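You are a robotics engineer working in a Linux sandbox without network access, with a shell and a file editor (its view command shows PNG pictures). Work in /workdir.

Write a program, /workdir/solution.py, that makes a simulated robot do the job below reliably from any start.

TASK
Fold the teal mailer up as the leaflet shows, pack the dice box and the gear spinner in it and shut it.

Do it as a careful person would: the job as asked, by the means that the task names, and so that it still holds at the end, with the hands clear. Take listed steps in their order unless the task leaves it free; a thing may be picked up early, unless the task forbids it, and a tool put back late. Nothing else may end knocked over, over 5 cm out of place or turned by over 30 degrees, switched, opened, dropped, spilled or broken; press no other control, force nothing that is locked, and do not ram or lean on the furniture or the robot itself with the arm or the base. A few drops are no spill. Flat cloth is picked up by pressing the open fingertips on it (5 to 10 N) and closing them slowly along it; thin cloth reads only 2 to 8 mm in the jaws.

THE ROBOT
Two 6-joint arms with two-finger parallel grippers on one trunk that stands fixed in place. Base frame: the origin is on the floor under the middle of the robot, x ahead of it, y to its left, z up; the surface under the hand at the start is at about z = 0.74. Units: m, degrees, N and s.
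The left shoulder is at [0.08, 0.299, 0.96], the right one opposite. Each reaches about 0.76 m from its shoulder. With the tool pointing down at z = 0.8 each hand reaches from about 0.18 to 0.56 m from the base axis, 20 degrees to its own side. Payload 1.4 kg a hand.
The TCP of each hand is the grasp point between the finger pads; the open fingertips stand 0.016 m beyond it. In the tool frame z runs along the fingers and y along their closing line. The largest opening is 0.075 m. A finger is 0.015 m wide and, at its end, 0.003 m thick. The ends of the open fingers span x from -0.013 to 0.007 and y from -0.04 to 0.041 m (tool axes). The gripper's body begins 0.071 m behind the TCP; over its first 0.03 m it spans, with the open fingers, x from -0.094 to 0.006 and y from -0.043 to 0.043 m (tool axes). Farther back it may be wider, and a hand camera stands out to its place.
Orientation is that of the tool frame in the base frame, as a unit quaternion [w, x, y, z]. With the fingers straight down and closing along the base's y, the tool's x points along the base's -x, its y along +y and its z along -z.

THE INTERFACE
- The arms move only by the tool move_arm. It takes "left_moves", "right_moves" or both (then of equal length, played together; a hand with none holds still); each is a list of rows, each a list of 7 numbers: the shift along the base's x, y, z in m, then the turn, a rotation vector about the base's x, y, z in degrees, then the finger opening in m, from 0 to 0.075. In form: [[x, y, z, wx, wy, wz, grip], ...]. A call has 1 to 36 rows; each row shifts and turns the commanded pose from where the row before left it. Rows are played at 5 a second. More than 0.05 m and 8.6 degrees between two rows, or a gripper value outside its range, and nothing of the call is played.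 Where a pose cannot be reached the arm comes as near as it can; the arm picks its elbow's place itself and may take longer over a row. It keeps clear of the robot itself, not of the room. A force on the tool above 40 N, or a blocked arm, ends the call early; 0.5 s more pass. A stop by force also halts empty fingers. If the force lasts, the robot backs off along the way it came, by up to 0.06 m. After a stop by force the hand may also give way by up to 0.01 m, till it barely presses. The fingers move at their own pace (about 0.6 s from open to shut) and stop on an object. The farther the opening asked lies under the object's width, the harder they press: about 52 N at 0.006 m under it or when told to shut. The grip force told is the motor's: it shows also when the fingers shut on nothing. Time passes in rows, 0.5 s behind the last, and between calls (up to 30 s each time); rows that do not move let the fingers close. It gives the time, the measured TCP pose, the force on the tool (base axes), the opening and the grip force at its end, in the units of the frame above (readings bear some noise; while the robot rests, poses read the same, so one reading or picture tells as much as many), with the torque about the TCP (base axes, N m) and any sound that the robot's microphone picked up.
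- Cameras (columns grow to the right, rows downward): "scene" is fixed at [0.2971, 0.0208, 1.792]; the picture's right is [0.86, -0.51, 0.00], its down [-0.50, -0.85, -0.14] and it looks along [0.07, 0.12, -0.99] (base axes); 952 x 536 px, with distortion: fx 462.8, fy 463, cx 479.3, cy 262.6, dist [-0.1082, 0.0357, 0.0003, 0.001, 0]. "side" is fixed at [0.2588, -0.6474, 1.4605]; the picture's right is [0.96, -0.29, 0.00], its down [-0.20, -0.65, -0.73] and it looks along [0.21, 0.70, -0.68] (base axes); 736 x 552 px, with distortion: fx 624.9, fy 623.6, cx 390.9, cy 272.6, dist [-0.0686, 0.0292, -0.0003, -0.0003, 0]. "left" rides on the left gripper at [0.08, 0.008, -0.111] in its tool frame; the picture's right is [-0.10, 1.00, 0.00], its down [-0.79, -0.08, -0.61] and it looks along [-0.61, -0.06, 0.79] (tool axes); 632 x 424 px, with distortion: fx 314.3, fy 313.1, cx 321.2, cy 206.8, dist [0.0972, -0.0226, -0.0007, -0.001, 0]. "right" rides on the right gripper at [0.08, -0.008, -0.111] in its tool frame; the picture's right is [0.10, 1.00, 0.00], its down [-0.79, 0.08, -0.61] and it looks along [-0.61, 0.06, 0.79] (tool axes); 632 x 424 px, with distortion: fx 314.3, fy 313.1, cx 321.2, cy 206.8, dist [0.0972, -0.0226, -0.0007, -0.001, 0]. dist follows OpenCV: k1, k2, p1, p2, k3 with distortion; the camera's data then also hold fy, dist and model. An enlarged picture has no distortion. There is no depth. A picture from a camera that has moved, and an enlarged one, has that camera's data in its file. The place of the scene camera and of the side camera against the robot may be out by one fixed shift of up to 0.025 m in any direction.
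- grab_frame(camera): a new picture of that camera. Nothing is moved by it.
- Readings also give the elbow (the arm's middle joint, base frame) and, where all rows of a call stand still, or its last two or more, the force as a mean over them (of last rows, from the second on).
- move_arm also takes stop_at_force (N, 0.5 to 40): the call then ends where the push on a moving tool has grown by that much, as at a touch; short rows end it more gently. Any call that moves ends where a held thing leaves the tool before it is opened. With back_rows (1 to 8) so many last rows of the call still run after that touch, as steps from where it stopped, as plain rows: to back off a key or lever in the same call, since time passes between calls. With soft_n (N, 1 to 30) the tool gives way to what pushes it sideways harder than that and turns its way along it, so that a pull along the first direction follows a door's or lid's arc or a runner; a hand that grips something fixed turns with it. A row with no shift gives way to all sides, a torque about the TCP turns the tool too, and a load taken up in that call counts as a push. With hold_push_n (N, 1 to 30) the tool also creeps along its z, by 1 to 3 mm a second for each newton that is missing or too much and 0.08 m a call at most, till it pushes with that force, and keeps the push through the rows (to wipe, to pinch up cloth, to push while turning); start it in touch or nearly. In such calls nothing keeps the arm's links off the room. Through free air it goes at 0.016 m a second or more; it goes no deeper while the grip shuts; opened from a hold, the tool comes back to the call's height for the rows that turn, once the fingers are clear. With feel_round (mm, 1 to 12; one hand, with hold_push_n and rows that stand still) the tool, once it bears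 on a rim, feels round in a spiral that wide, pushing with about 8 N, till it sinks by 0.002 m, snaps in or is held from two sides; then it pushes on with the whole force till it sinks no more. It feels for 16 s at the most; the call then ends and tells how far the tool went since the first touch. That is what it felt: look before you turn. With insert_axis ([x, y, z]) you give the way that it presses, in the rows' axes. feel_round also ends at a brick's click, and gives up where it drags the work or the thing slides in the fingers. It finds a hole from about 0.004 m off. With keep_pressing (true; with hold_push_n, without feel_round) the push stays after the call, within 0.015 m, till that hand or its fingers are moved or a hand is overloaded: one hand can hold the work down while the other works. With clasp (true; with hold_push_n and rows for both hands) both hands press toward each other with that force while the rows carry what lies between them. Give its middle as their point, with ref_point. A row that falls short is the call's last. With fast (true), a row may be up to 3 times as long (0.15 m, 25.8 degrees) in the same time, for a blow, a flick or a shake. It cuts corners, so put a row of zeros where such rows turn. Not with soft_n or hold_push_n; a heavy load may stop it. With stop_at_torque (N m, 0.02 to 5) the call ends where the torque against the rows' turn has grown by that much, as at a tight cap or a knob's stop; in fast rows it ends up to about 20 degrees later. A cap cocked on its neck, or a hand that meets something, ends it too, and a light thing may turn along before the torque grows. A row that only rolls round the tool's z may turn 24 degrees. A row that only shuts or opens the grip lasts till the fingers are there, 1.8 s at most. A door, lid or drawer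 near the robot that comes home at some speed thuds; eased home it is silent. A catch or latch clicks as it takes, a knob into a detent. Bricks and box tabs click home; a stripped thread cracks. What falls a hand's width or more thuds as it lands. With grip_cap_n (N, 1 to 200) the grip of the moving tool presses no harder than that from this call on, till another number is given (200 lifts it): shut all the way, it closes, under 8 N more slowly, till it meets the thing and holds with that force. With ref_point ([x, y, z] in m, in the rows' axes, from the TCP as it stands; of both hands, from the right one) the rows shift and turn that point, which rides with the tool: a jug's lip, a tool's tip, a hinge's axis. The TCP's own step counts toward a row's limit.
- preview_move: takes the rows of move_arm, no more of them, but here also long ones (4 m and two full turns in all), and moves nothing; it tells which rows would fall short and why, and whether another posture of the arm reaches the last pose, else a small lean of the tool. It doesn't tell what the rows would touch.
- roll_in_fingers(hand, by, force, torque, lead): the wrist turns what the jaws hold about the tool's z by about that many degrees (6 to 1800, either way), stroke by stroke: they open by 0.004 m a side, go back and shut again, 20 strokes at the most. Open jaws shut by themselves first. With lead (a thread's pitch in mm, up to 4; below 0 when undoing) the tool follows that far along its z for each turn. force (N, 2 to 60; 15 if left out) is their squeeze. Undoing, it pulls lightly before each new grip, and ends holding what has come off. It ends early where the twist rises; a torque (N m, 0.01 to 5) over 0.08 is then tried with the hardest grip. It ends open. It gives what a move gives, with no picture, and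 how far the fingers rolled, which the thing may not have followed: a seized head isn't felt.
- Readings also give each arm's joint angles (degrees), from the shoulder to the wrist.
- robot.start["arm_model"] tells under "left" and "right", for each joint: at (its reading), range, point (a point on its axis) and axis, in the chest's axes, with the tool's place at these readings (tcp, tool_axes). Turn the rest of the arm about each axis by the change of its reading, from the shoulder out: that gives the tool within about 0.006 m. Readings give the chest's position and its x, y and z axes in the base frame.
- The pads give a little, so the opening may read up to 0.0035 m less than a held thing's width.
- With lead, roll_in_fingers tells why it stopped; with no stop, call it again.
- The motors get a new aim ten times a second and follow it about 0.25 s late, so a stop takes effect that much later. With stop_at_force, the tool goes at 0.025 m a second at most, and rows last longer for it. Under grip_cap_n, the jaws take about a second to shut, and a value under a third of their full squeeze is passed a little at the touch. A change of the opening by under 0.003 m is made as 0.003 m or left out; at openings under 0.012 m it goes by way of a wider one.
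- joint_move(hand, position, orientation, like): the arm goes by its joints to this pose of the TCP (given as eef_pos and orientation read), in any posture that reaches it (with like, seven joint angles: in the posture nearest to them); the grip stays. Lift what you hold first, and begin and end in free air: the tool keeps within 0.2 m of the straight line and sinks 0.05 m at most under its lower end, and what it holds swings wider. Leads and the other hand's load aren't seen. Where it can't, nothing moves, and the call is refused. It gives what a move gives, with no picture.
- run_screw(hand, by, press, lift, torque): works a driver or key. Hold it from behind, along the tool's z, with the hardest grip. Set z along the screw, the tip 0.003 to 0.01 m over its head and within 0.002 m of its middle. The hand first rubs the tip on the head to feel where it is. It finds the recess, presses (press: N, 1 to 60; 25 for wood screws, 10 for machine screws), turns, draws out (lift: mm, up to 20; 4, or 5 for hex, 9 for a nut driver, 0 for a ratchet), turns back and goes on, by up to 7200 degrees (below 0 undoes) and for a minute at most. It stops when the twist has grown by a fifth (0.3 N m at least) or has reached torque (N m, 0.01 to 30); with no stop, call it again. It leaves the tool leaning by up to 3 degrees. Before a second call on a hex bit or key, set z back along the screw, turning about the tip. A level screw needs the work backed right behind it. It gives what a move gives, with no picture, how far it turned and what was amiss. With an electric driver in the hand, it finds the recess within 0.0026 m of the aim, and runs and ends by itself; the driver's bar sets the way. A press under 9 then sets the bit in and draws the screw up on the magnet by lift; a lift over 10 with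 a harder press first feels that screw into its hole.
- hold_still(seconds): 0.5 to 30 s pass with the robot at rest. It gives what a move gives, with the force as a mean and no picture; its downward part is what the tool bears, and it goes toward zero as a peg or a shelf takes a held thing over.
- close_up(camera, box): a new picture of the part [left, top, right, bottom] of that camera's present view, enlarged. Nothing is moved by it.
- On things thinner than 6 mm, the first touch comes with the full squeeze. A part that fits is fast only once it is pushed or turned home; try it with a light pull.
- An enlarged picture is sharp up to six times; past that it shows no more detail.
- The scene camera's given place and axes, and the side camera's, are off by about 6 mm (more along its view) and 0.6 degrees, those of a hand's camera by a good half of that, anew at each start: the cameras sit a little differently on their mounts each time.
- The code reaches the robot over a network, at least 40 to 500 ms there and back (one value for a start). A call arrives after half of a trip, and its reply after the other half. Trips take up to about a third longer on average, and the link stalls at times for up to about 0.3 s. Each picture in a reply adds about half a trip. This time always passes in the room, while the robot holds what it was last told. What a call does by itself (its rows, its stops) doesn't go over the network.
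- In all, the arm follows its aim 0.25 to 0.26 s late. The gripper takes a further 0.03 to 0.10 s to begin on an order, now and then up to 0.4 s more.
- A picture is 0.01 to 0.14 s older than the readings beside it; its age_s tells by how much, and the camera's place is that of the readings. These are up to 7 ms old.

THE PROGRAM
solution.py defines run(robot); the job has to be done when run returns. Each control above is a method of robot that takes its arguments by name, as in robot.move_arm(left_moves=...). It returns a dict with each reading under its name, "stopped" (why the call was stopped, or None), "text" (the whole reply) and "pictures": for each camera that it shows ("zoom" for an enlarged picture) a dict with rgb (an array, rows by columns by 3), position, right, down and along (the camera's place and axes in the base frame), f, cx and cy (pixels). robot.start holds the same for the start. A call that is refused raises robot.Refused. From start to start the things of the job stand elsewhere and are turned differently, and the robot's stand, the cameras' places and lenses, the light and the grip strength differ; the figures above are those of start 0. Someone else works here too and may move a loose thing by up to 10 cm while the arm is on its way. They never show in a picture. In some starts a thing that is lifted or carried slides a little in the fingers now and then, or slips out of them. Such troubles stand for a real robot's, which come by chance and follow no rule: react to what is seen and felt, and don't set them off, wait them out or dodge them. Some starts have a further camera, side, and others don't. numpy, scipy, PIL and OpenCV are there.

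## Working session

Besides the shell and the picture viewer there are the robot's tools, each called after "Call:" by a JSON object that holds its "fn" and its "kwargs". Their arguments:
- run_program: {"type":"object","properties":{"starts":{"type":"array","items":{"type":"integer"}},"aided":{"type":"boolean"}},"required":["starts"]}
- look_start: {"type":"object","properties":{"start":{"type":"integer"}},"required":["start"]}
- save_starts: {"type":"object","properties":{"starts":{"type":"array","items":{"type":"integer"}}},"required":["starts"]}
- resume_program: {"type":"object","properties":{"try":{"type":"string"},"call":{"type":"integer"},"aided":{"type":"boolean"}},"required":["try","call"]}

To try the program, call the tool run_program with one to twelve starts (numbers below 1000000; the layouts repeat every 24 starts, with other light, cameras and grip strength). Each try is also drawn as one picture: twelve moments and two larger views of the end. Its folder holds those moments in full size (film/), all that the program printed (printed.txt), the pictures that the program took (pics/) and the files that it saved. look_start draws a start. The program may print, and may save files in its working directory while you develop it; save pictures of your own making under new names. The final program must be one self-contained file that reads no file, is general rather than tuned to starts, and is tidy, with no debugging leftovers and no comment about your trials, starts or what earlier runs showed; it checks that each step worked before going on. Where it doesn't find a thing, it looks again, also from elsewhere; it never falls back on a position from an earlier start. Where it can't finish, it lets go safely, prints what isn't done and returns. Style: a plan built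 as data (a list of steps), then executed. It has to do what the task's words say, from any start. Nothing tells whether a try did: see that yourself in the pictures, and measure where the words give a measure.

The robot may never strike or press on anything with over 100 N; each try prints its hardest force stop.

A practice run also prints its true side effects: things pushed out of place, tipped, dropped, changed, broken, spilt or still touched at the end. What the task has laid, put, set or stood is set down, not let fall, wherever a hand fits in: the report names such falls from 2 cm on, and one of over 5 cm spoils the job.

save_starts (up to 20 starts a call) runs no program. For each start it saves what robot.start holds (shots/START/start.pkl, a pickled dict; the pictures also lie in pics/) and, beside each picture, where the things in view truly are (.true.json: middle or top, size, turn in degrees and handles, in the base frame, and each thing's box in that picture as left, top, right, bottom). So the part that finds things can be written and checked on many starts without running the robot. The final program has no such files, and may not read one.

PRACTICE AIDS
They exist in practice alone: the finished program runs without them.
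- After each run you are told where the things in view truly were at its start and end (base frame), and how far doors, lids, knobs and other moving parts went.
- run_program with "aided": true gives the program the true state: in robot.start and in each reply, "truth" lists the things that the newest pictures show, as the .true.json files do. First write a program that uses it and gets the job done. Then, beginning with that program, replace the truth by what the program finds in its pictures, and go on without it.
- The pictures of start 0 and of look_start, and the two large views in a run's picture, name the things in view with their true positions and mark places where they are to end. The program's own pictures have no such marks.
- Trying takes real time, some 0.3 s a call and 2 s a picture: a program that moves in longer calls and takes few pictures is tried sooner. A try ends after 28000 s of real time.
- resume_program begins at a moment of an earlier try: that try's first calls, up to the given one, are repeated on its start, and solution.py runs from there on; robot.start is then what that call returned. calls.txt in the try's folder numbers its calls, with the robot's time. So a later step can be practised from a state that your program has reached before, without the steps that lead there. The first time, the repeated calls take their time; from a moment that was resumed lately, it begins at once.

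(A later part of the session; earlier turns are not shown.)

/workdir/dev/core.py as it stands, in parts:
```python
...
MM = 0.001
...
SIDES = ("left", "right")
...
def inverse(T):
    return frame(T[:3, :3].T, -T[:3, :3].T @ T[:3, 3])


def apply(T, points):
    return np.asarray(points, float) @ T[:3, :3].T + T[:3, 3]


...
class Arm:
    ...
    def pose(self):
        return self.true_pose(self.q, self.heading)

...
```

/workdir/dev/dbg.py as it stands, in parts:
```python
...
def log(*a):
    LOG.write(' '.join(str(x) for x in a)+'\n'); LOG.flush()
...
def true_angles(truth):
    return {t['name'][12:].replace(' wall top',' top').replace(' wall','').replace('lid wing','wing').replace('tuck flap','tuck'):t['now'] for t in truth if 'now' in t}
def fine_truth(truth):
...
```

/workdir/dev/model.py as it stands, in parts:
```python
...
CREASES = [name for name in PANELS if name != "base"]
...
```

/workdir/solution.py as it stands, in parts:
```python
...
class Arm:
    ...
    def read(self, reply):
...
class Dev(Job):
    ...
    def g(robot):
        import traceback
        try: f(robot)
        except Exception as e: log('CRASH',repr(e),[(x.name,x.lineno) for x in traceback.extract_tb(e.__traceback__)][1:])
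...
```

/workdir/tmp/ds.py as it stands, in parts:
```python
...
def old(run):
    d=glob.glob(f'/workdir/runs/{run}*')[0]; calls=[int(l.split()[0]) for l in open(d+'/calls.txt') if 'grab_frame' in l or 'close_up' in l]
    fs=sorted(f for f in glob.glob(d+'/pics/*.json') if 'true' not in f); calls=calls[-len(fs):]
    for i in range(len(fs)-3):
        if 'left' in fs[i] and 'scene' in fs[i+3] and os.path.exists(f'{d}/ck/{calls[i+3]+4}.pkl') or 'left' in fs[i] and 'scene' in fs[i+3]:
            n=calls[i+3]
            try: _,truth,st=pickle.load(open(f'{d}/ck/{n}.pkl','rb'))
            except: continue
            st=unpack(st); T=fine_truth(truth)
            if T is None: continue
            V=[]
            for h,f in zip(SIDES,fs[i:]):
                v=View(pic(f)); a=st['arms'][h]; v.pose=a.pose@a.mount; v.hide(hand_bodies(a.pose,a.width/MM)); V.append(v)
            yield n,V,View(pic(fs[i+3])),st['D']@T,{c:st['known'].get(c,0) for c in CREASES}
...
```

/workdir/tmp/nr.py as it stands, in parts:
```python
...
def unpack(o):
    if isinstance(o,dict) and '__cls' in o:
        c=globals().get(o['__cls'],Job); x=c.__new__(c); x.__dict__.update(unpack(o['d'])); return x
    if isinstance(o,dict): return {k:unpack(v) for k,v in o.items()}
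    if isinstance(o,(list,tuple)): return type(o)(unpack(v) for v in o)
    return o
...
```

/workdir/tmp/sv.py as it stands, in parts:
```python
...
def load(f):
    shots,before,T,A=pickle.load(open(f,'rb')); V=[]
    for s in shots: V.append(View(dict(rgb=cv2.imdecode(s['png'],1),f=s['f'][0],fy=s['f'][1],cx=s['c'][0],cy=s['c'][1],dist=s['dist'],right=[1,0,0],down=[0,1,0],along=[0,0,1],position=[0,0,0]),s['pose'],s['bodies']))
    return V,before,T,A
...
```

```bash
cd /workdir && cat sum.py rv.sh; cat tmp/ed.py; cat mont.py; ls runs | tail -8; ls runs/059_start5 | head -30; sh rv.sh 059_start5 495 530 200
```

```text
import sys,glob,re,collections
for n in range(int(sys.argv[1]),int(sys.argv[-1])+1):
    for d in glob.glob(f'runs/{n:03d}_*'):
        L=[l.strip() for l in open(d+'/log.txt') if l.strip()]
        S=[re.sub(r'\b(the|and|it|to|in|up|where|both|hands|reach|toward|flat)\b ?','',l.split('== ')[1]).strip() for l in L if '== ' in l and 'TROUBLE' not in l]
        C=collections.Counter(S); t=[l for l in L if ' SEE ' in l]
        print(d[5:],t[-1].split()[1] if t else '',L[-1][:260] if not L[-1].startswith('DONE') else 'DONE','| clicks',sum('click' in l for l in L),'|',', '.join(f'{k} x{v}' for k,v in C.items() if v>1))
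        W=[re.sub(r'stopped in |\(the readings.*|; the commanded.*|move_arm |, approached as far as the arm can|== TROUBLE ','',l)[:125] for l in L if ('!!' in l and 'click' not in l and 'preview' not in l) or 'TROUBLE' in l or ('moved' in l and float(re.search(r'moved ([0-9.]+)',l+' moved 0')[1])>15)]
        for w in W[:7]: print('     ',w)
        if len(W)>7: print('      ...',len(W))
awk -v a=$2 -v b=$3 '/^\[[0-9]+\]/{n=substr($1,2)+0} n>=a&&n<=b&&NF' $(ls -d runs/$1 runs/$1_* 2>/dev/null | tail -1)/log.txt | sed 's/; the commanded pose.*//; s/(the readings.*//' | cut -c1-${4:-160}
def sub(f,a,b,n=1):
    f='/workdir/dev/'+f+'.py'; s=open(f).read(); assert s.count(a)>=1,(f,a); assert n==0 or s.count(a)==n,(f,a,s.count(a)); open(f,'w').write(s.replace(a,b))
def between(f,a,b,new):
    f='/workdir/dev/'+f+'.py'; s=open(f).read(); i=s.index(a); j=s.index(b,i) if b else len(s); open(f,'w').write(s[:i]+new+s[j:])
import sys,glob,cv2,numpy as np
d=sorted(glob.glob('runs/*'))[-1] if len(sys.argv)<2 or sys.argv[1]=='-' else glob.glob('runs/'+sys.argv[1]+'*')[0]
fs=sorted(glob.glob(d+'/s[0-9]*.png'))
if len(sys.argv)>2: fs=[f for f in fs if int(f.split('/s')[-1][:-4]) in eval(sys.argv[2])]
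if not fs: print(d); sys.exit()
n=len(fs); cols=1 if n==1 else 2 if n<=4 else 3 if n<=9 else 4; w={1:800,2:640,3:500,4:400}[cols]; h=w*3//4
ims=[]
for f in fs:
    im=cv2.imread(f); H,W=im.shape[:2]
    if W>H*4/3: x=int((W-H*4/3)/2); im=im[:,x:W-x]
    im=cv2.resize(im,(w,h),interpolation=cv2.INTER_AREA); im=(255*(im/255.)**0.8).astype('u1'); cv2.putText(im,f.split('/')[-1][:-4],(5,20),0,0.7,(0,0,255),2); ims.append(im)
while len(ims)%cols: ims.append(ims[0]*0)
cv2.imwrite('tmp/a.png',np.vstack([np.hstack(ims[i:i+cols]) for i in range(0,len(ims),cols)])); print(d)
057_start0
058_start0
059_start1
059_start2
059_start3
059_start4
059_start5
059_start6
calls.txt
ck
film
film.png
log.txt
pics
printed.txt
see0079.pkl
see0096.pkl
see0113.pkl
see0122.pkl
see0131.pkl
see0140.pkl
see0149.pkl
see0158.pkl
see0168.pkl
see0191.pkl
see0200.pkl
see0209.pkl
see0234.pkl
see0242.pkl
see0272.pkl
see0301.pkl
see0310.pkl
see0354.pkl
see0363.pkl
see0372.pkl
see0410.pkl
see0427.pkl
see0448.pkl
[495] 936s side held:  | d-3,0,0[(1, 0)]
[497] 942s gripped: tuck=15 lw=100 | d-3,0,0 L(16,69,190) F(0,-1,3) w2
[499] 951s twisted: tuck=112 lid=-41 back=86 | d-2,0,0 L(16,101,144) F(-1,-2,3) w2
[500] 956s tuck: back=89 lid=-16 | d-2,0,0[(1, 0)] R(76,-18,39) F(-2,2,12) w9
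[505] 962s SEE 417,3,-90 lid=-16(+3) tuck=65 lt=93(-5) li=86(+6) ro=90(+3)
[505] == shut the lid
[507] 971s side pressed: rt=87 tuck=65 | d-1,-1,0 R(79,-8,66) F(0,1,14) w55
[509] 975s above:  | d-1,-1,0 L(-1,84,183) F(1,4,0) w36
[510] 976s lid-5: tuck=74 lid=-9 back=91 | d-1,-1,0 L(-2,64,181) F(1,4,3) w39
[511] 977s lid6: tuck=84 lid=3 | d-1,-1,0 L(-2,40,171) F(-1,0,2) w36
[512] 979s lid18: tuck=92 lid=19 | d-1,-1,0 L(-3,12,156) F(1,2,2) w29
[513] 980s lid30: tuck=99 lid=26 | d-1,-1,0 L(-4,0,145) F(1,2,4) w29
[514] 981s lid42: tuck=110 lid=31 | d-1,-1,0 L(-5,-5,131) F(0,-1,5) w33
[515] 982s lid50: tuck=116 lid=43 | d-1,-1,0 L(-4,-15,118) F(0,-1,6) w30
[516] 983s lid59: lid=54 | d-1,-1,0 L(-5,-22,106) F(0,-2,5) w30
[517] 985s lid67: tuck=113 lid=66 | d-1,-1,0 L(-5,-28,89) F(0,-4,5) w31
[518] 986s lid73: tuck=105 lid=73 | d-1,-1,0 L(-6,-33,79) F(1,1,3) w35
[519] 988s press3: tuck=99 lid=79 | d-1,-1,0 L(-1,-48,75) F(-1,-1,1) w60
[520] 988s press5: tuck=98 lid=80 | d-1,-1,0
[521] 989s press8:  | d-1,-1,0 L(-5,-43,75) F(-6,-4,19) w60
[522] 990s press14: tuck=97 lid=81 lw=102 | d-1,-1,0
[523] 994s closed:  | d-1,-1,0
[528] 1000s SEE 417,3,-90 lid=81(+3) tuck=97(-9) lw=103(-3) lt=93(-5) li=86(+6)
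DONE
```

```bash
cd /workdir && cat > tmp/endst.py <<'E'
import sys,glob,pickle,os,numpy as np
src=open('solution.py').read(); g={'__name__':'offline'}; exec(src,g)
for d in sorted(sum((glob.glob(f'runs/{a}*') for a in sys.argv[1:]),[])):
    ks=sorted(int(os.path.basename(f)[:-4]) for f in glob.glob(d+'/ck/*.pkl')); seen={}; A={}
    for k in ks[-170:]:
        _,truth,_=pickle.load(open(f'{d}/ck/{k}.pkl','rb')); T=g['fine_truth'](truth); A.update(g['true_angles'](truth))
        for t in truth:
            if t['name'] in('dice box','gear spinner') and T is not None: seen[t['name']]=(k,(g['apply'](g['inverse'](T),t['centre'])*1000).round(0).tolist(),round(t['yaw']-g['yaw_of'](T)))
    print(d[5:],seen,{g['short'](k):round(v) for k,v in A.items() if k in('lid','tuck','left wing','right wing','left top','right top','back','front')})
E
python3 tmp/endst.py 059; grep -h "item at" runs/059_*/log.txt | cut -c1-60 | tr '\n' ';'
```

```text
059_start1 {'dice box': (531, [25.0, 3.0, 12.0], 88), 'gear spinner': (531, [-33.0, -7.0, 11.0], -15)} {'lt': 93, 'lw': 100, 'front': 89, 'back': 91, 'lid': 92, 'rt': 82, 'tuck': 88, 'rw': 100}
059_start2 {'dice box': (547, [21.0, 5.0, 12.0], 91), 'gear spinner': (547, [-35.0, 0.0, 11.0], -15)} {'lt': 91, 'lw': 99, 'front': 89, 'back': 91, 'lid': 92, 'tuck': 88, 'rt': 86, 'rw': 100}
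059_start3 {'dice box': (556, [21.0, 0.0, 12.0], -90), 'gear spinner': (556, [-36.0, 4.0, 11.0], -14)} {'lt': 91, 'lw': 99, 'front': 89, 'back': 91, 'lid': 92, 'tuck': 88, 'rt': 80, 'rw': 100}
059_start4 {'dice box': (537, [24.0, -0.0, 12.0], -88), 'gear spinner': (537, [-36.0, 2.0, 11.0], 137)} {'rt': 91, 'rw': 100, 'front': 89, 'back': 91, 'lid': 92, 'tuck': 88, 'lt': 94, 'lw': 100}
059_start5 {'dice box': (528, [19.0, 4.0, 12.0], 266), 'gear spinner': (528, [-38.0, -2.0, 11.0], 262)} {'lt': 93, 'lw': 103, 'front': 90, 'back': 90, 'lid': 81, 'tuck': 97, 'rt': 87, 'rw': 100}
059_start6 {'dice box': (544, [24.0, 6.0, 12.0], -88), 'gear spinner': (544, [-33.0, -0.0, 11.0], 262)} {'rt': 80, 'front': 89, 'lt': 91, 'rw': 100, 'back': 91, 'lid': 92, 'lw': 100, 'tuck': 88}
[407] 723s item at -471 3:  | d2,-1,0[(1, 0)];[434] 788s item at -29 -7:  | d1,-1,0;[434] 788s item at 460 -3:  | d1,-1,0;[453] 813s item at 22 3:  | d1,0,0;[424] 797s item at -477 5:  | d-1,0,0;[443] 846s item at -29 -6:  | d0,0,0;[443] 846s item at 446 -23:  | d0,0,0;[468] 881s item at 21 3:  | d0,-1,0;[429] 846s item at -470 6:  | d-1,1,0;[448] 892s item at -29 2:  | d-1,0,0;[448] 892s item at 485 -103:  | d-1,0,0;[467] 927s item at 452 -19:  | d-1,0,0;[486] 956s item at 22 -2:  | d-1,0,0;[421] 719s item at -473 9:  | d0,-1,0;[440] 766s item at -30 -0:  | d-1,0,0;[440] 766s item at 448 -25:  | d-1,0,0;[459] 792s item at 25 -1:  | d0,0,0;[410] 753s item at -470 5:  | d-1,-1,0[(1, 0)];[431] 798s item at -31 -4:  | d-1,-1,0;[431] 798s item at 454 -32:  | d-1,-1,0;[450] 823s item at 18 7:  | d-1,0,0 R(223,-110,298) F(-1,1,0;[410] 740s item at -477 7:  | d0,0,0;[429] 792s item at -31 -3:  | d0,0,0;[429] 792s item at 443 -26:  | d0,0,0;[444] 815s item at 444 -22:  | d0,-1,0;[463] 841s item at 21 5:  | d0,0,0 R(220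,-116,293) F(-2,-2,-;
```

```bash
cd /workdir && for s in 1 3 6 4; do echo "--- $s"; grep -A9 -m1 "rolled260" runs/059_start$s/log.txt | grep -v '^$' | sed 's/; the commanded pose.*//' | cut -c1-150; grep -A3 -m1 "s pressed:" runs/059_start$s/log.txt | grep -v '^$'| cut -c1-150; done
```

```text
--- 1
[349] 600s rolled260: ri=80 rt=86 rbe=89 | d3,4,2
[350] 603s shut: ri=105 rt=75 back=88 | d5,3,2[(1, 1)] R(84,-11,25) F(2,-2,4) w9
   !! 351 move_arm  heard: click
[351] 606s slid: ro=90 ri=100 rt=80 front=88 | d5,3,2 R(85,-15,14) F(1,0,12) w9
[352] 610s side:  | d5,4,2[(1, 0)]
[355] 618s pressed: rt=83 ri=96 front=88 | d5,4,2 R(74,-14,59) F(-1,0,8) w0
[355] 618s pressed: rt=83 ri=96 front=88 | d5,4,2 R(74,-14,59) F(-1,0,8) w0
[360] 622s SEE 431,-4,-87 front=88 back=88 lbe=88 ro=90 rt=83(+5) ri=96(-4)
[360] == tip the left wall up
[369] 659s SEE 431,-7,-87 li=8 rt=83(+5) ri=96(-4)
--- 3
[371] 704s rolled260: rfe=89 ri=82 ro=89 rt=84 rbe=89 | d1,4,2 R(80,-11,23) F(-3,0,4) w19
[372] 707s shut: ri=106 ro=90 rt=74 back=86 | d2,3,1[(1, 1)] R(83,-12,24) F(3,-3,2) w8
   !! 373 move_arm  heard: click
[373] 710s slid: ri=100 rt=80 front=88 | d2,3,1 R(82,-14,14) F(1,0,12) w9
[374] 714s side: back=88 | d2,4,2[(3, 3)]
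[377] 723s pressed:  | d6,5,3 R(76,-28,37) F(2,0,0) w0
[377] 723s pressed:  | d6,5,3 R(76,-28,37) F(2,0,0) w0
[382] 728s SEE 424,-2,-88 front=88 back=88 lfe=86 lbe=87 rfe=89 rbe=89 ro=90 rt=80(+8) ri=99(-7)
[382] == tip the left wall up
[391] 772s SEE 424,-2,-88 li=9 rt=80(+8) ri=99(-7)
--- 6
[351] 600s rolled260: ri=81 rt=85 rbe=89 | d3,4,2 R(79,-13,24) F(-2,1,5) w18
[352] 603s shut: ri=106 ro=90 lbe=88 rt=75 back=87 | d4,4,2[(1, 0)] R(84,-11,24) F(4,-4,2) w9
[353] 606s slid:  | d4,4,2 R(82,-12,22) F(3,-3,17) w9
[354] 610s side: ri=104 | d4,4,2[(1, 0)]
   !! 357 move_arm  heard: click
[357] 618s pressed: rt=81 ri=98 front=88 back=88 | d4,4,2 R(73,-15,59) F(-2,1,8) w0
[357] 618s pressed: rt=81 ri=98 front=88 back=88 | d4,4,2 R(73,-15,59) F(-2,1,8) w0
[362] 623s SEE 426,-7,-87 front=88 back=88 lfe=89 lbe=88 rfe=89 rbe=89 ro=90 rt=81(+7) ri=98(-6)
[362] == tip the left wall up
[371] 666s SEE 427,-9,-88 li=8 rt=81(+7) ri=98(-6)
--- 4
[362] 587s rolled260: lbe=87 ri=81 rt=86 | d2,4,3 R(77,-10,24) F(-2,0,4) w19
[363] 590s shut: ri=104 ro=90 rt=76 back=88 | d5,2,2[(1, 1)] R(84,-13,25) F(4,-4,4) w8 L(73,22,39) F(0,2,9) w2
   !! 364 move_arm  heard: click
[364] 593s slid: ri=99 rt=82 front=87 | d4,1,2 R(83,-16,8) F(0,3,8) w10
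[365] 597s side: front=88 ri=98 | d4,1,2[(1, 1)]
[368] 604s pressed: rt=91 ri=88 | d4,2,2[(1, 0)] R(73,-10,63) F(-1,1,10) w0
[368] 604s pressed: rt=91 ri=88 | d4,2,2[(1, 0)] R(73,-10,63) F(-1,1,10) w0
[373] 609s SEE 423,-1,-87 front=88 back=88 lfe=89 lbe=87 rfe=89 ro=90 rt=92(-4) ri=88(+4)
[373] == tip the left wall up
[382] 650s SEE 423,-4,-87 li=9 rt=92(-4) ri=88(+4)
```

```bash
cd /workdir && sh rv.sh 059_start2 178 250 170; sed -n '190,197p' runs/059_start2/calls.txt | cut -c1-250; for s in 1 3 4 5 6; do echo "--$s"; grep -A1 -E "== tip (a wing|the front|the .* wall)" runs/059_start$s/log.txt | grep SEE | sed 's/.*SEE//' | cut -c1-70; done
```

```text
[179] 264s 117: rw=-1 front=1 back=109 lid=-5 | d4,-5,0 R(92,9,117) F(4,1,8) w2 L(2,-33,9) F(0,2,15) w55
[180] 268s free:  | d4,-6,0
[182] 275s over: rw=2 rbe=-1 lid=-22 back=135 | d-2,-5,3 R(87,-18,99) F(0,-1,9) w2
[183] 277s back: rw=3 lid=-5 back=86 | d6,-1,4[(1, 1)] R(89,70,121) F(1,-3,1) w2
[184] 279s there: rw=1 | d6,5,2[(2, 1)]
[185] 283s done: rw=5 lbe=-1 | d6,5,1
[189] 285s SEE 445,-6,-89 back=86(-12) lid=-6 rw=5
[189] == tip the front wall up
   !! 194 move_arm stopped in row 2 (right hand): the force on the tool passed its limit at 40 N 
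[195] == TROUBLE stopped in row 2 (right hand): the force on the tool passed its limit at 40 N 
[202] 314s SEE 448,-4,-87 front=5 back=69
[202] == tip the front wall up
[211] 336s SEE 449,-4,-87 
[211] == fold the front wall up
[216] 349s table at 2.1: back=67 front=7 lid=-8 | d-1,1,0 R(23,-116,11) F(3,-4,8) w26 L(9,25,6) F(1,1,15) w0
[217] 351s under [  27.  -108.8    2.5]: front=9 | d-1,1,0 R(23,-100,11) F(2,-2,2) w26
21>13 f2.0 r52; 31>23 f3.2 r51; 41>38 f4.3 r49; 56>59 f4.8 r48; 77>77 f4.4 r47; 95>93 f4.4 r48; 111>110 f4.7 r49; 128>128 f4.8 r47; 146>139 f4.9 r47; 146>140 f5.8 r46; 14
[230] 375s over: front=144 rfe=-22 lfe=-22 | d-1,1,0 R(27,-8,42) F(2,-8,6) w26
[232] 384s done: lfe=-9 rfe=-9 | d-1,1,0
[236] 386s SEE 449,-4,-87 front=86 lfe=-9 rfe=-9
[236] == draw the mailer to where both hands reach it
[240] 402s carried: front=85 | d0,4,0[(1, 0)]
[244] 404s SEE 421,0,-90 
[244] == fold the left ears in
[247] 414s behind: lbe=1 | d0,0,0 R(11,-3,5) F(1,-1,15) w40 L(118,73,13) F(-1,1,1) w0
5>11 f2.0 r38; 35>32 f1.1 r39; 56>58 f1.5 r39; 82>83 f1.3 r40; 107>108 f1.1 r40; 132>131 f1.0 r37; 155>155 f1.3 r38; 164>166 f1.2 r38; 
190 295.1 s move_arm
191 296.8 s move_arm
192 303.3 s move_arm
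193 305.5 s move_arm
194 306.5 s move_arm
195 307.4 s move_arm
196 310.3 s move_arm
197 312.6 s move_arm
--1
 385,43,-59 lw=8
 441,1,-92 front=3 back=76
 444,1,-92 front=6 back=72
 422,1,-90 ri=8
 421,2,-90 ri=13
 431,-7,-87 li=8 rt=83(+5) ri=96(-4)
--3
 383,44,-60 lw=6
 382,46,-60 lw=9
 439,7,-92 back=75
 441,8,-91 
 445,8,-91 front=10
 421,4,-90 ri=9(-4)
 420,6,-90 ri=14(-4)
 424,-2,-88 li=9 rt=80(+8) ri=99(-7)
--4
 384,43,-59 lw=5
 383,45,-59 lw=9
 460,4,-90 back=69
 464,5,-91 
 423,3,-89 ri=8(-3)
 421,3,-89 ri=14(-3)
 423,-4,-87 li=9 rt=92(-4) ri=88(+4)
--5
 380,-44,-124 rw=5
 380,-43,-125 
 380,-43,-124 rw=10
 446,-7,-88 front=5 back=73
 449,-6,-89 front=10
 419,4,-90 ri=9
 424,-1,-87 li=6
 423,-2,-87 li=12
--6
 380,45,-60 lw=6
 380,45,-61 lw=10
 446,5,-90 front=5 back=71 lid=-8
 446,4,-90 back=68
 423,-0,-90 ri=8
 427,-9,-88 li=8 rt=81(+7) ri=98(-6)
```

```bash
cd /workdir; cat tmp/ck.py tmp/tp.py
```

```text
import sys
exec(open('/workdir/tmp/ds.py').read())
d=sorted(glob.glob(f'/workdir/runs/{sys.argv[1]}*'))[0]
for n in range(int(sys.argv[2]),int(sys.argv[3])+1):
    _,truth,st=pickle.load(open(f'{d}/ck/{n}.pkl','rb')); st=unpack(st); a=st['arms'][sys.argv[4]]
    print(n,[l.split()[3] for l in open(d+'/calls.txt') if l.startswith(f'{n} ')],(a.pose[:3,3]*1000).round(1),(gap(a.pose,a.true_pose(a.goal,a.heading))*[1e3,1e3,1e3,57,57,57]).round(1),round(a.width*1000,1),a.force.round(0))
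import sys
exec(open('/workdir/tmp/ds.py').read())
d=sorted(glob.glob(f'/workdir/runs/{sys.argv[1]}*'))[0]
for n in range(int(sys.argv[2]),int(sys.argv[3])+1):
    _,truth,st=pickle.load(open(f'{d}/ck/{n}.pkl','rb')); st=unpack(st); T=fine_truth(truth)
    print(n,[l.split()[1:4:2] for l in open(d+'/calls.txt') if l.startswith(f'{n} ')],None if T is None else ((T[:2,3]*1000).round(1),round(yaw_of(T),1)),[(st['arms'][h].pose[:3,3]*1000).round(0) for h in SIDES])
```

```bash
cd /workdir && cat > tmp/pn.py <<'E'
import sys
exec(open('/workdir/tmp/ds.py').read())
# pn.py RUN word : fingertip places in the mailer frame during the calls of each step whose title has the word
for run in sys.argv[2:]:
  d=sorted(glob.glob(f'/workdir/runs/{run}*'))[0]
  L=open(d+'/log.txt').read().split('\n')
  for i,l in enumerate(L):
    if '== ' in l and sys.argv[1] in l:
      n0=int(l[1:l.index(']')]); out=[]
      for n in range(n0+2,n0+5):
        _,truth,st=pickle.load(open(f'{d}/ck/{n}.pkl','rb')); st=unpack(st)
        h=min(SIDES,key=lambda s:st['arms'][s].pose[2,3]); a=st['arms'][h]; T=fine_truth(truth); M=st['D']@T if T is not None else st['pose']; X=inverse(M)@a.pose
        P=[apply(X,np.array([5*MM,s*a.width/2,16*MM]))/MM for s in (1,-1)]; P.sort(key=lambda p:-np.linalg.norm(p[:2]*([1,0] if 'front' not in l else [0,1])))
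        k=1 if 'front' in l else 0; A=true_angles(truth)
        out.append(f"o({P[0][k]:.0f},{P[0][2]:.1f}) i({P[1][k]:.0f},{P[1][2]:.1f}) w{a.width*1000:.1f} F{a.force[2]:.0f} a{max([A.get(c,0) for c in CREASES if ('front'==c if 'front' in l else 'wing' in c if 'wing' in l else 'inner' in c and ('left' in l)==('left' in c))]):.0f}")
      print(run[-6:],n0,' | '.join(out))
E
python3 tmp/pn.py "tip the front" 059_start1 059_start2 059_start3 059_start4 059_start5 059_start6;  python3 tmp/pn.py "tip a wing" 059_start1 059_start2 059_start3 059_start4 059_start5 059_start6
```

```text
start1 162 o(-121,-2.4) i(-46,0.4) w74.7 F17 a0 | o(-115,-2.5) i(-55,-0.5) w59.9 F19 a0 | o(-103,14.6) i(-58,-1.0) w47.1 F16 a2
start1 171 o(-123,-2.9) i(-49,-0.5) w74.7 F16 a3 | o(-116,-3.0) i(-54,-1.1) w62.1 F19 a3 | o(-111,20.3) i(-58,0.1) w56.8 F18 a26
start1 180 o(-120,-2.1) i(-45,1.3) w74.5 F18 a5 | o(-115,-2.9) i(-55,-1.0) w59.3 F19 a5 | o(-111,19.3) i(-57,-0.6) w57.8 F17 a28
start2 189 o(-121,-0.9) i(-47,2.2) w74.7 F18 a1 | o(-114,-0.6) i(-51,1.8) w62.9 F20 a1 | o(-110,22.3) i(-57,1.8) w57.3 F20 a24
start2 202 o(-122,-0.2) i(-48,2.9) w74.4 F18 a5 | o(-113,-0.4) i(-52,2.1) w61.4 F21 a5 | o(-110,21.9) i(-57,1.8) w56.2 F18 a29
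start3 174 o(-121,0.6) i(-47,4.1) w74.5 F18 a0 | o(-111,0.9) i(-56,3.2) w54.8 F19 a0 | o(-102,18.4) i(-59,2.5) w45.7 F18 a0
start3 183 o(-123,1.5) i(-49,4.3) w74.6 F17 a0 | o(-113,1.0) i(-53,3.2) w59.6 F19 a0 | o(-109,22.8) i(-54,2.7) w58.0 F18 a22
start3 196 o(-121,1.5) i(-47,5.4) w74.3 F17 a4 | o(-112,1.3) i(-54,3.7) w57.6 F19 a4 | o(-109,22.1) i(-55,2.3) w57.2 F17 a27
start3 205 o(-120,0.8) i(-45,4.1) w74.6 F18 a6 | o(-112,0.7) i(-54,3.0) w58.0 F18 a6 | o(-108,22.2) i(-54,2.4) w57.8 F19 a28
start3 217 o(-122,0.6) i(-48,3.4) w74.6 F18 a7 | o(-112,0.5) i(-53,2.6) w58.8 F20 a7 | o(-108,23.3) i(-53,3.0) w58.1 F18 a30
start4 186 o(-120,1.7) i(-46,4.9) w74.4 F19 a1 | o(-110,2.8) i(-51,5.6) w59.4 F21 a1 | o(-109,24.4) i(-56,4.0) w57.0 F20 a24
start4 199 o(-121,1.9) i(-47,5.3) w74.4 F18 a5 | o(-111,2.4) i(-52,5.0) w58.8 F19 a5 | o(-109,24.3) i(-56,4.3) w57.0 F20 a28
start4 208 o(-120,1.6) i(-46,4.9) w74.4 F20 a7 | o(-111,2.1) i(-52,4.7) w59.1 F21 a7 | o(-108,24.2) i(-56,4.0) w56.4 F19 a31
start5 191 o(-121,-2.0) i(-46,0.8) w74.5 F18 a0 | o(-114,-1.8) i(-49,0.5) w64.6 F18 a0 | o(-109,21.8) i(-50,0.1) w62.7 F19 a24
start5 200 o(-121,-1.8) i(-46,0.9) w74.5 F18 a5 | o(-113,-1.5) i(-50,0.7) w62.3 F20 a5 | o(-109,21.0) i(-52,-0.3) w60.4 F17 a29
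start6 180 o(-123,-2.6) i(-49,0.1) w74.3 F17 a1 | o(-114,-1.9) i(-54,0.1) w59.9 F17 a1 | o(-112,19.5) i(-58,-0.6) w57.0 F16 a23
start6 189 o(-122,-2.6) i(-48,0.1) w74.7 F17 a5 | o(-113,-2.1) i(-54,0.1) w59.3 F17 a5 | o(-111,19.5) i(-57,-0.8) w58.3 F17 a27
start6 198 o(-124,-2.1) i(-49,0.8) w74.5 F16 a6 | o(-113,-2.0) i(-55,0.1) w58.5 F18 a6 | o(-111,18.7) i(-57,-1.2) w57.8 F17 a28
start1 130 o(-127,1.5) i(-52,4.5) w74.5 F20 a0 | o(-122,1.3) i(-56,3.8) w65.7 F20 a0 | o(-118,21.4) i(-70,3.1) w52.1 F19 a24
start2 148 o(137,-4.0) i(62,-2.2) w74.7 F16 a0 | o(127,-3.8) i(65,-2.2) w62.2 F16 a0 | o(123,16.1) i(73,-1.0) w52.9 F17 a23
start2 157 o(135,-3.3) i(60,-0.9) w74.7 F16 a5 | o(125,-3.6) i(64,-1.9) w61.1 F16 a6 | o(121,16.3) i(73,-0.3) w50.3 F15 a29
start3 133 o(-133,-1.0) i(-58,1.6) w74.4 F18 a0 | o(-122,-1.3) i(-63,0.4) w59.0 F19 a0 | o(-118,17.6) i(-72,1.6) w48.5 F18 a22
start3 142 o(-131,-1.0) i(-57,1.3) w74.4 F18 a6 | o(-121,-1.4) i(-65,0.3) w55.6 F19 a6 | o(-118,17.3) i(-72,1.5) w48.6 F18 a27
start4 145 o(-129,-0.0) i(-55,3.0) w74.1 F21 a0 | o(-118,0.2) i(-61,2.6) w56.7 F20 a0 | o(-110,16.7) i(-68,3.0) w44.1 F19 a5
start4 154 o(-129,-0.1) i(-54,3.2) w74.4 F20 a5 | o(-119,0.5) i(-66,2.8) w53.1 F19 a6 | o(-115,18.7) i(-69,3.1) w48.6 F20 a28
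start5 131 o(135,-5.4) i(61,-3.4) w74.1 F17 a0 | o(126,-5.4) i(63,-3.8) w63.5 F17 a0 | o(120,16.0) i(67,-1.8) w55.9 F15 a24
start5 140 o(127,-3.3) i(53,-0.3) w74.5 F19 a0 | o(123,-3.0) i(77,-3.0) w45.6 F18 a0 | o(120,12.2) i(78,-2.1) w44.5 F17 a0
start5 149 o(131,-5.3) i(57,-2.8) w74.5 F18 a5 | o(126,-5.3) i(62,-3.7) w64.2 F18 a6 | o(120,15.9) i(68,-2.1) w55.1 F16 a30
start6 139 o(-131,-0.4) i(-57,2.1) w74.9 F20 a0 | o(-124,-0.7) i(-57,1.4) w67.1 F19 a0 | o(-119,20.9) i(-66,2.1) w55.9 F18 a25
start6 148 o(-130,-0.2) i(-55,2.2) w74.7 F18 a6 | o(-123,-0.7) i(-61,1.3) w62.9 F19 a6 | o(-119,21.1) i(-65,2.5) w57.4 F17 a31
```

```bash
cd /workdir && cat tmp/d1.py | head -40; cat tmp/ds.py; sed -n 1,200p dev/sim.py | cut -c1-220 | head -150
```

```text
exec(open('/workdir/dev/off.py').read())
j=Dry((.41,0,-90)); j.move(LOOKOUT); print({h:np.degrees(a.q).round(0) for h,a in j.arms.items()},np.degrees(j.arms['left'].limits).round(0).tolist())
Dry.anchor=lambda s:None
def clamp(job,side,way,t=0): job.do({side:[way,stay(0)]})
def go(f,side,pose,angles={}):
    print(f.__name__,end=' '); dry(lambda j:(j.stand_back(),j.m.clear(),f(j,side),j.stand_back()),pose,angles,8)
go(tip_wing,1,(.385,-.045,-121));go(raise_back,1,(.385,-.045,-121));go(raise_back,-1,(.385,.045,-59))
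A={'back':72}; go(tip_front,1,(.44,0,-90),A); go(raise_front,1,(.44,0,-90),A); A['front']=80; go(carry,-1,(.44,0,-90),A)
for P in ((.406,0,-90),(.43,.02,-86),(.43,-.02,-94),(.406,.02,-94),(.406,-.02,-86)):
    go(fold_ears,1,P,A); go(tip_side,1,P,A); go(first_side,1,P,A); go(second_side,-1,P,BOX); go(fold_wing,1,P,BOX); go(fold_tuck,-1,P,BOX); go(shut,-1,P,{**BOX,'tuck':62})
import glob,pickle,os,json,re,time
__name__='offline'
for f in('core','model','see','job','steps','dbg'): exec(compile(open(f'/workdir/dev/{f}.py').read(),f,'exec'))
def pic(f):
    p=json.load(open(f)); p['rgb']=np.array(Image.open(f[:-5]+'.png').convert('RGB')); return p
def hand_bodies(T,w):
    B=[]
    for s in(1,-1): B.append(apply(T,np.array([(x,s*(w/2+u),z) for x,z,o in((7,18,5),(-9,18,5),(8,-15,11),(-40,-15,11),(9,-60,34),(-94,-68,34)) for u in(-2,o)])*MM))
    return B+[apply(T,np.array([(x,y,z) for x in(9,-96) for y in(-62,62) for z in(-55,-100)])*MM)]
def old(run):
    d=glob.glob(f'/workdir/runs/{run}*')[0]; calls=[int(l.split()[0]) for l in open(d+'/calls.txt') if 'grab_frame' in l or 'close_up' in l]
    fs=sorted(f for f in glob.glob(d+'/pics/*.json') if 'true' not in f); calls=calls[-len(fs):]
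    for i in range(len(fs)-3):
        if 'left' in fs[i] and 'scene' in fs[i+3] and os.path.exists(f'{d}/ck/{calls[i+3]+4}.pkl') or 'left' in fs[i] and 'scene' in fs[i+3]:
            n=calls[i+3]
            try: _,truth,st=pickle.load(open(f'{d}/ck/{n}.pkl','rb'))
            except: continue
            st=unpack(st); T=fine_truth(truth)
            if T is None: continue
            V=[]
            for h,f in zip(SIDES,fs[i:]):
                v=View(pic(f)); a=st['arms'][h]; v.pose=a.pose@a.mount; v.hide(hand_bodies(a.pose,a.width/MM)); V.append(v)
            yield n,V,View(pic(fs[i+3])),st['D']@T,{c:st['known'].get(c,0) for c in CREASES}
def draw(views,pose,angles,path='/workdir/tmp/a.png',h=420):
    ims=[]
    for v in views:
        im=(v.rgb*(0.6+0.4*v.free[...,None])).astype('u1')[...,::-1].copy(); P,uv,n,k,sc=visible_rims(v,panel_stack(pose,angles)); m=teal_ends(v,uv,n,3)/sc
        lo=np.maximum(uv.min(0)-25,0).astype(int); hi=np.minimum(uv.max(0)+25,im.shape[1::-1]).astype(int); z=min(h/(hi-lo)[1],1.4*h/(hi-lo)[0])
        im=cv2.resize(im[lo[1]:hi[1],lo[0]:hi[0]],None,fx=z,fy=z); im=cv2.copyMakeBorder(im,0,h+2-im.shape[0],0,4,0)
        for p,e in zip((uv-lo+.5)*z-.5,m): cv2.circle(im,tuple((p*16).astype(int)),20,(0,255,255) if abs(e)<1.2 else (0,0,255),-1,cv2.LINE_AA,4)
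        ims.append(im)
    out=np.hstack(ims); cv2.imwrite(path,out); return out
HANDSP=[1e-3]*3+[np.radians(.15)]*3
# offline stand-in for the robot (own model from measurements); exec after core.py, model.py
import mujoco, pickle
from scipy.spatial import ConvexHull
def _box(x0,x1,y0,y1,z0,z1): return [(x,y,z) for x in(x0,x1) for y in(y0,y1) for z in(z0,z1)]
def _cyl(c,ax,r,h0,h1,n=10):
    ax=np.array(ax,float); u=np.cross(ax,[.3,.5,.8]); u/=np.linalg.norm(u); v=np.cross(ax,u)
    return [np.array(c)+ax*h+r*(u*np.cos(t)+v*np.sin(t)) for t in np.arange(n)*2*np.pi/n for h in(h0,h1)]
def _pl(L): return [(x,y,z) for x,u,z in L for y in(0,u)]
FINGER=[_pl([(5,3,16),(-6.5,3,16),(5,3.9,13),(5,7.3,-5),(-26,6,-5)]),_pl([(5,7.3,-5),(-26,6,-5),(5,9.1,-13),(5,19.8,-38),(5,23,-55),(-60,13,-38),(-60,15,-55)]),
        _box(-92,5,0,15,-58,-45),_box(-40,5,0,23,-71,-55)]
BODY={'plate':_box(-94,6,-43,43,-92,-71),'motor':_cyl((-43,0,0),(0,0,1),29,-170,-92),'lump':_box(-98,-70,-15,15,-122,-92),'cam':_box(72,102,-20,20,-135,-105),'stick':_box(-15,75,-4,4,-130,-122)}
LEN={'front':160,'back':160,'lid':144,'tuck':134,'ear':55,'wing':90,'outer':103,'top':97,'inner':96}
class Sim:
    class Refused(Exception): pass
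    def __init__(s,pose=(0.38,-0.06,-90),angles={},neutral=None,stiff=1.,mu=.75,mucard=0.35,items=None,rng=(-100,185),latched=()):
        st=pickle.load(open('/workdir/shots/22/start.pkl','rb')); s.start=dict(st); s.meshes={}; s.stiff=stiff
        V=lambda a:' '.join(f'{x:.6f}' for x in np.ravel(a)); A=[]; B=[]; act=[]; eq=[]; ex=[]
        def geom(name,pts,extra): s.meshes[name]=np.array(pts); A.append(f'<mesh name="{name}" vertex="{V(pts)}"/>'); return f'<geom name="{name}" type="mesh" mesh="{name}" {extra}/>'
        s.kin={h:Arm(st,h) for h in SIDES}
        for h,a in s.kin.items():
            c=h[0].upper(); bit=2 if h=='left' else 4; hand=f'contype="{bit}" conaffinity="{7-bit}" friction="{mu} 0.002 0.0001" priority="1" mass="0" condim="4"'; x=''; p=a.points
            T=lambda pts:apply(a.home,np.array(pts,float)*MM)
            for j in range(6):
                com=[p[1],(p[1]+p[2])/2,(p[2]+p[3])/2,p[4],p[5],T([-43,0,-80])][j]; m=[.3,1.47,.98,.47,.4,.6][j]; I=[1e-3,.012,.007,8e-4,4e-4,1e-3][j]
                x+=f'<body name="{c}{j}" gravcomp="1"><inertial pos="{V(com)}" mass="{m}" diaginertia="{I} {I} {I}"/><joint name="{c}{j}" pos="{V(p[j])}" axis="{V(a.axes[j])}" ref="{a.q0[j]}" armature="{.032 if j<3 else 
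                act.append(f'<position joint="{c}{j}" kp="{a.STIFFNESS[j]}"/>')
                if j in(1,2): d=p[j+1]-p[j]; L=np.linalg.norm(d); x+=geom(f'{c}.link{j}',_cyl(p[j],d/L,.033,-.02,L+.02,8),hand)
                if j==3: x+=geom(f'{c}.wrist4',_cyl(p[4],a.axes[4],.032,-.06,.0,8)+_cyl(p[3],a.axes[3],.03,-.03,.03,8),hand)
                if j==4: x+=geom(f'{c}.wrist5',T(_cyl((-43,0,0),(0,0,1),31,-215,-170)),hand)
            for k,v in BODY.items(): x+=geom(f'{c}.{k}',T(v),hand)
            for sg,f in((1,'p'),(-1,'m')):
                x+=f'<body name="{c}{f}" gravcomp="1"><inertial pos="{V(T([-10,0,-30]))}" mass="0.08" diaginertia="1e-4 1e-4 1e-4"/><joint name="{c}{f}" type="slide" axis="{V(sg*a.home[:3,1])}" armature="1" damping="60"/
                x+=''.join(geom(f'{c}.{f}{i}',T(np.array(v)*[1,sg,1]),hand) for i,v in enumerate(FINGER))+'</body>'
            eq.append(f'<joint joint1="{c}p" joint2="{c}m" solref="0.004 1" solimp="0.99 0.999 0.001"/>'); act.append(f'<position joint="{c}p" kp="34000" forcerange="-104 104"/>'); ex.append(f'<exclude body1="{c}p" body2
            B.append(x+'</body>'*6)
        def panel(n):
            par,_,_,out=PANELS[n]; o=np.array(out,float)*MM; area=abs(np.sum(o[:,0]*np.roll(o[:,1],1)-o[:,1]*np.roll(o[:,0],1)))/2; x=f'<body name="{n}">'
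            if par is None: x+='<freejoint name="base"/>'
            else:
                pt,ax=crease_line(n); L=LEN[n.split()[-1]]/160*stiff
                x+=f'<joint name="{n}" pos="{V(pt)}" axis="{V(ax)}" stiffness="{.18*L}" frictionloss="{.02*L}" damping="{.004*L+.001}" armature="2e-5" range="{np.radians(rng[0])} {np.radians(rng[1])}" solreffriction="0.0
            x+=geom(n,[(*q,z) for q in o for z in(0,CARD)],f'mass="{area*.45}" friction="{mucard} 0.001 0.0001" contype="1" conaffinity="7"')
            return x+''.join(panel(k) for k in PANELS if PANELS[k][0]==n)+'</body>'
        B.append(panel('base'))
        for h in SIDES: ex+=[f'<exclude body1="{h} inner" body2="{k}"/>' for k in('base',h+' outer')]+[f'<exclude body1="{h} outer" body2="{k}"/>' for k in()]
        for n,(p,yaw) in (items or {}).items():
            pts=_box(-.042,.042,-.023,.023,-.009,.009) if n=='dice' else _cyl((0,0,0),(0,0,1),.026,-.008,.008,16)
            B.append(f'<body name="{n}" pos="{V(p)}" euler="0 0 {np.radians(yaw)}"><freejoint/>'+geom(n,pts,'mass="0.04" friction="0.4 0.001 0.0001" contype="1" conaffinity="7"')+'</body>')
        xml=f'''<mujoco><compiler angle="radian"/><option timestep="0.001" integrator="implicitfast" cone="elliptic" impratio="5"><flag multiccd="enable"/></option>
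        <default><geom solref="0.004 1" solimp="0.99 0.999 0.001"/></default><asset>{''.join(A)}</asset><worldbody><geom name="table" type="plane" size="1 1 1" pos="0 0 {TABLE}" friction="0.45 0.001 0.0001" contype="1" c
        <contact>{''.join(ex)}</contact><equality>{''.join(eq)}</equality><actuator>{''.join(act)}</actuator></mujoco>'''
        s.m=m=mujoco.MjModel.from_xml_string(xml); s.d=d=mujoco.MjData(m); s.adr=np.array([m.joint(n).qposadr[0] for n in CREASES]); s.jid=np.array([m.joint(n).id for n in CREASES])
        s.qa={h:np.array([m.joint(f'{h[0].upper()}{j}').qposadr[0] for j in range(6)]) for h in SIDES}; s.fa={h:[m.joint(h[0].upper()+f).qposadr[0] for f in 'pm'] for h in SIDES}
        s.ba=m.joint('base').qposadr[0]; d.qpos[s.ba:s.ba+7]=[pose[0],pose[1],TABLE,np.cos(np.radians(pose[2]/2)),0,0,np.sin(np.radians(pose[2]/2))]
        for n,i in zip(CREASES,s.adr): d.qpos[i]=np.radians(angles.get(n,0)); m.qpos_spring[i]=np.radians((neutral or {}).get(n,max(0,angles.get(n,0)-5) if angles.get(n,0)>=0 else angles[n]+5))
        s.aim={}; s.qc={}; s.want={}; s.gc={}; s.locked=set(); s.frames=[]; s.touch={}; s.peak={}
        for h in latched: s.lock(h)
        for i,(h,sg) in enumerate((('left',1),('right',-1))):
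            a=s.kin[h]; s.aim[h]=frame(np.diag([-1.,1,-1]),[.3,sg*.33,.95]); s.qc[h]=a.solve(s.aim[h],a.q0,200)[0]; d.qpos[s.qa[h]]=d.ctrl[7*i:7*i+6]=s.qc[h]; d.qpos[s.fa[h]]=d.ctrl[7*i+6]=.0375; s.want[h]=s.gc[h]=.075
        mujoco.mj_forward(m,d); s.start.update(s.reply()); s.n=0; s.film=True
        for h in SIDES:
            pic=dict(st['pictures'][h]); C=s.kin[h].chain(s.qc[h])[0]@s.kin[h].mount; pic.update(right=C[:3,0],down=C[:3,1],along=C[:3,2],position=C[:3,3]); s.start['pictures']={**s.start['pictures'],h:pic}
    def lock(s,h):
        for k in('outer','top','inner'): j=s.m.joint(f'{h} {k}'); s.m.qpos_spring[j.qposadr[0]]=np.pi/2; j.stiffness[0]=4; s.m.dof_damping[j.dofadr[0]]=.02; s.locked.add(f'{h} {k}')
    def state(s): return (s.d.qpos.copy(),s.d.ctrl.copy(),s.m.qpos_spring.copy(),dict(s.aim),dict(s.qc),dict(s.want),dict(s.gc),set(s.locked),s.d.time,s.m.actuator_forcerange.copy())
    def restore(s,t):
        s.d.qpos[:],s.d.ctrl[:],s.m.qpos_spring[:],s.aim,s.qc,s.want,s.gc,lk,s.d.time,s.m.actuator_forcerange[:]=t; s.d.qvel[:]=0
        for h in SIDES:
            if h+' top' in lk: s.lock(h)
        mujoco.mj_forward(s.m,s.d)
    @property
    def angles(s): return dict(zip(CREASES,np.degrees(s.d.qpos[s.adr])))
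    @property
    def pose(s): b=s.d.body('base'); return frame(b.xmat.reshape(3,3).copy(),b.xpos.copy())
    def tick(s,q1,n=10):
        m,d=s.m,s.d; q0=dict(s.qc); s.qc=q1; free=np.array([c not in s.locked for c in CREASES])
        for k in range(1,n+1):
            for i,h in enumerate(SIDES):
                d.ctrl[7*i:7*i+6]=q0[h]+(q1[h]-q0[h])*k/n; s.gc[h]+=np.clip(s.want[h]-s.gc[h],-.0025,.0025); d.ctrl[7*i+6]=s.gc[h]/2-(.003 if s.gc[h]<1e-4 else 0)
            mujoco.mj_step(m,d,20); th=d.qpos[s.adr]; ne=m.qpos_spring[s.adr]; y=np.radians(22)
            new=np.maximum(ne,np.where(th>y,.55*(th-y),-9)); back=(th<new-y); new=np.where(back,np.minimum(new,np.where(new>0,th+y,.55*(th+y))),new); new+=np.where(np.abs(th-new)>y,(th-new)*.02/200,0)
            m.qpos_spring[s.adr]=np.where(free,new,ne)
        a=s.angles
        for h in SIDES:
            if a[h+' top']+a[h+' inner']>174 and a[h+' outer']>75 and h+' top' not in s.locked: s.lock(h)
        f=np.zeros(6); now={}
        for i in range(d.ncon):
            c=d.contact[i]; g=[m.geom(x).name for x in c.geom]; hands=[x for x in g if x[1]=='.']
            if hands or ('table' not in g):
                mujoco.mj_contactForce(m,d,i,f); key='~'.join(sorted(g)); now[key]=now.get(key,0)+f[0]
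        for k,v in now.items(): s.touch[k]=max(s.touch.get(k,0),v)
        s.now=now
        for k,v in a.items(): s.peak[k]=max(s.peak.get(k,-999),v)
        if s.film: s.frames.append(d.qpos.copy())
    def reply(s,text=''):
        r={'time':s.d.time,'stopped':None,'text':text}
        for h,a in s.kin.items():
            q=s.d.qpos[s.qa[h]]; T,J=a.jacobian(q); x,y,z,w=Rotation.from_matrix(T[:3,:3]).as_quat(); F=-np.linalg.lstsq(J.T,(s.qc[h]-q)*a.STIFFNESS,rcond=None)[0]
            r.update({h+'_eef_pos':T[:3,3],h+'_orientation':[w,x,y,z],h+'_joint angles':np.insert(np.degrees(q),2,0),h+'_force':F[:3],h+'_width':float(s.d.qpos[s.fa[h]].sum())})
        return r
    def move_arm(s,left_moves=None,right_moves=None,grip_cap_n=None):
        rows={h:r for h,r in(('left',left_moves),('right',right_moves)) if r}; s.n+=1; text=''
        for h in rows:
            if grip_cap_n: s.m.actuator_forcerange[7*SIDES.index(h)+6]=np.array([-2,2])*min(grip_cap_n,52)
        for i in range(len(next(iter(rows.values())))):
            q=dict(s.qc); only=False
            for h,r in rows.items():
                r=np.array(r[i]); only|=abs(r[6]-s.want[h])>1e-4 and not r[:6].any(); s.aim[h]=nudged(s.aim[h],np.r_[r[:3],np.radians(r[3:6])]); q[h],e=s.kin[h].solve(s.aim[h],q[h]); s.want[h]=r[6]
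                if e>.003: text='out of reach'
            s.tick(q)
        for _ in range(3): s.tick(s.qc)
        return s.reply(text)
    def hold_still(s,seconds):
        for _ in range(int(seconds*5)): s.tick(s.qc)
        return s.reply()
    def contacts(s,least=.15):
        t=' '.join(f'{k}:{v:.1f}' for k,v in sorted(s.touch.items()) if v>least); s.touch={}; return t
    def draw(s,qpos,eye,at,size=(400,300),f=520):
        "z-buffer picture; eye, at in the base frame"
        m=s.m; d=mujoco.MjData(m); d.qpos[:]=qpos; mujoco.mj_kinematics(m,d); W,H=size
        z=np.array(at)-eye; z/=np.linalg.norm(z); x=np.cross(z,[0,0,1.]) if abs(z[2])<.99 else np.array([0,-1.,0]); x/=np.linalg.norm(x); R=np.c_[x,np.cross(z,x),z]
        img=np.full((H,W,3),(170,200,220),'u1'); zb=np.zeros((H,W),'f4'); idm=np.zeros((H,W),'i4'); U,Vv=np.meshgrid((np.arange(W)-W/2)/f,(np.arange(H)-H/2)/f)
        if not hasattr(s,'hulls'): s.hulls={n:ConvexHull(p) for n,p in s.meshes.items()}
        for k,(n,h) in enumerate(s.hulls.items()):
            b=m.geom(n).bodyid[0]; Rb=d.xmat[b].reshape(3,3); P=(h.points@Rb.T+d.xpos[b]-eye)@R
            if P[:,2].min()<.05 or 'link' in n or 'wrist4' in n: continue
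            uv=P[:,:2]/P[:,2:]*f+[W/2,H/2]; N=h.equations[:,:3]@Rb.T@R; col=np.array({'L.':(200,130,110),'R.':(120,120,200)}.get(n[:2],(150,160,20) if n in PANELS else (30,130,240)),float)
            for tri,nn in zip(h.simplices,N):
                dd=nn@P[tri[0]]
                if dd>=0: continue
                x0,y0=np.maximum(np.floor(uv[tri].min(0)),0).astype(int); x1,y1=np.minimum(np.ceil(uv[tri].max(0))+1,[W,H]).astype(int)
                if x1<=x0 or y1<=y0: continue
                mk=np.zeros((y1-y0,x1-x0),'u1'); cv2.fillConvexPoly(mk,((uv[tri]-[x0,y0])*16).astype('i4'),1,shift=4); w=np.s_[y0:y1,x0:x1]
                iz=np.clip((nn[0]*U[w]+nn[1]*Vv[w]+nn[2])/dd,1/P[tri,2].max(),1/P[tri,2].min()); ok=(mk>0)&(iz>zb[w]); zb[w][ok]=iz[ok]; idm[w][ok]=k+1; img[w][ok]=np.clip(col*(.75+.45*(nn@[-.35,-.7,-.6])),0,255)
        e=(idm!=np.roll(idm,1,0))|(idm!=np.roll(idm,1,1)); img[e]=img[e]//2
        return img
    def strip(s,name,first=0,last=None,n=8,eyes=((-.1,-.55,.35),),at=(0,0,.06),cols=4,size=(400,300),f=620):
        "n frames between two frame numbers, from these eyes (mailer frame at the first frame)"
        fr=s.frames[first:last]; q=fr[0][s.ba:s.ba+7]; M=frame(Rotation.from_quat([*q[4:],q[3]]).as_matrix(),q[:3]); ims=[]
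        for e in eyes:
            for i in np.linspace(0,len(fr)-1,n).astype(int):
                im=s.draw(fr[i],apply(M,e),apply(M,at),size,f*size[0]/400); cv2.putText(im,str(first+i),(4,16),0,.55,(0,0,0),1); ims.append(im)
        while len(ims)%cols: ims.append(ims[0]*0)
        cv2.imwrite(name,np.vstack([np.hstack(ims[i:i+cols]) for i in range(0,len(ims),cols)]))
```

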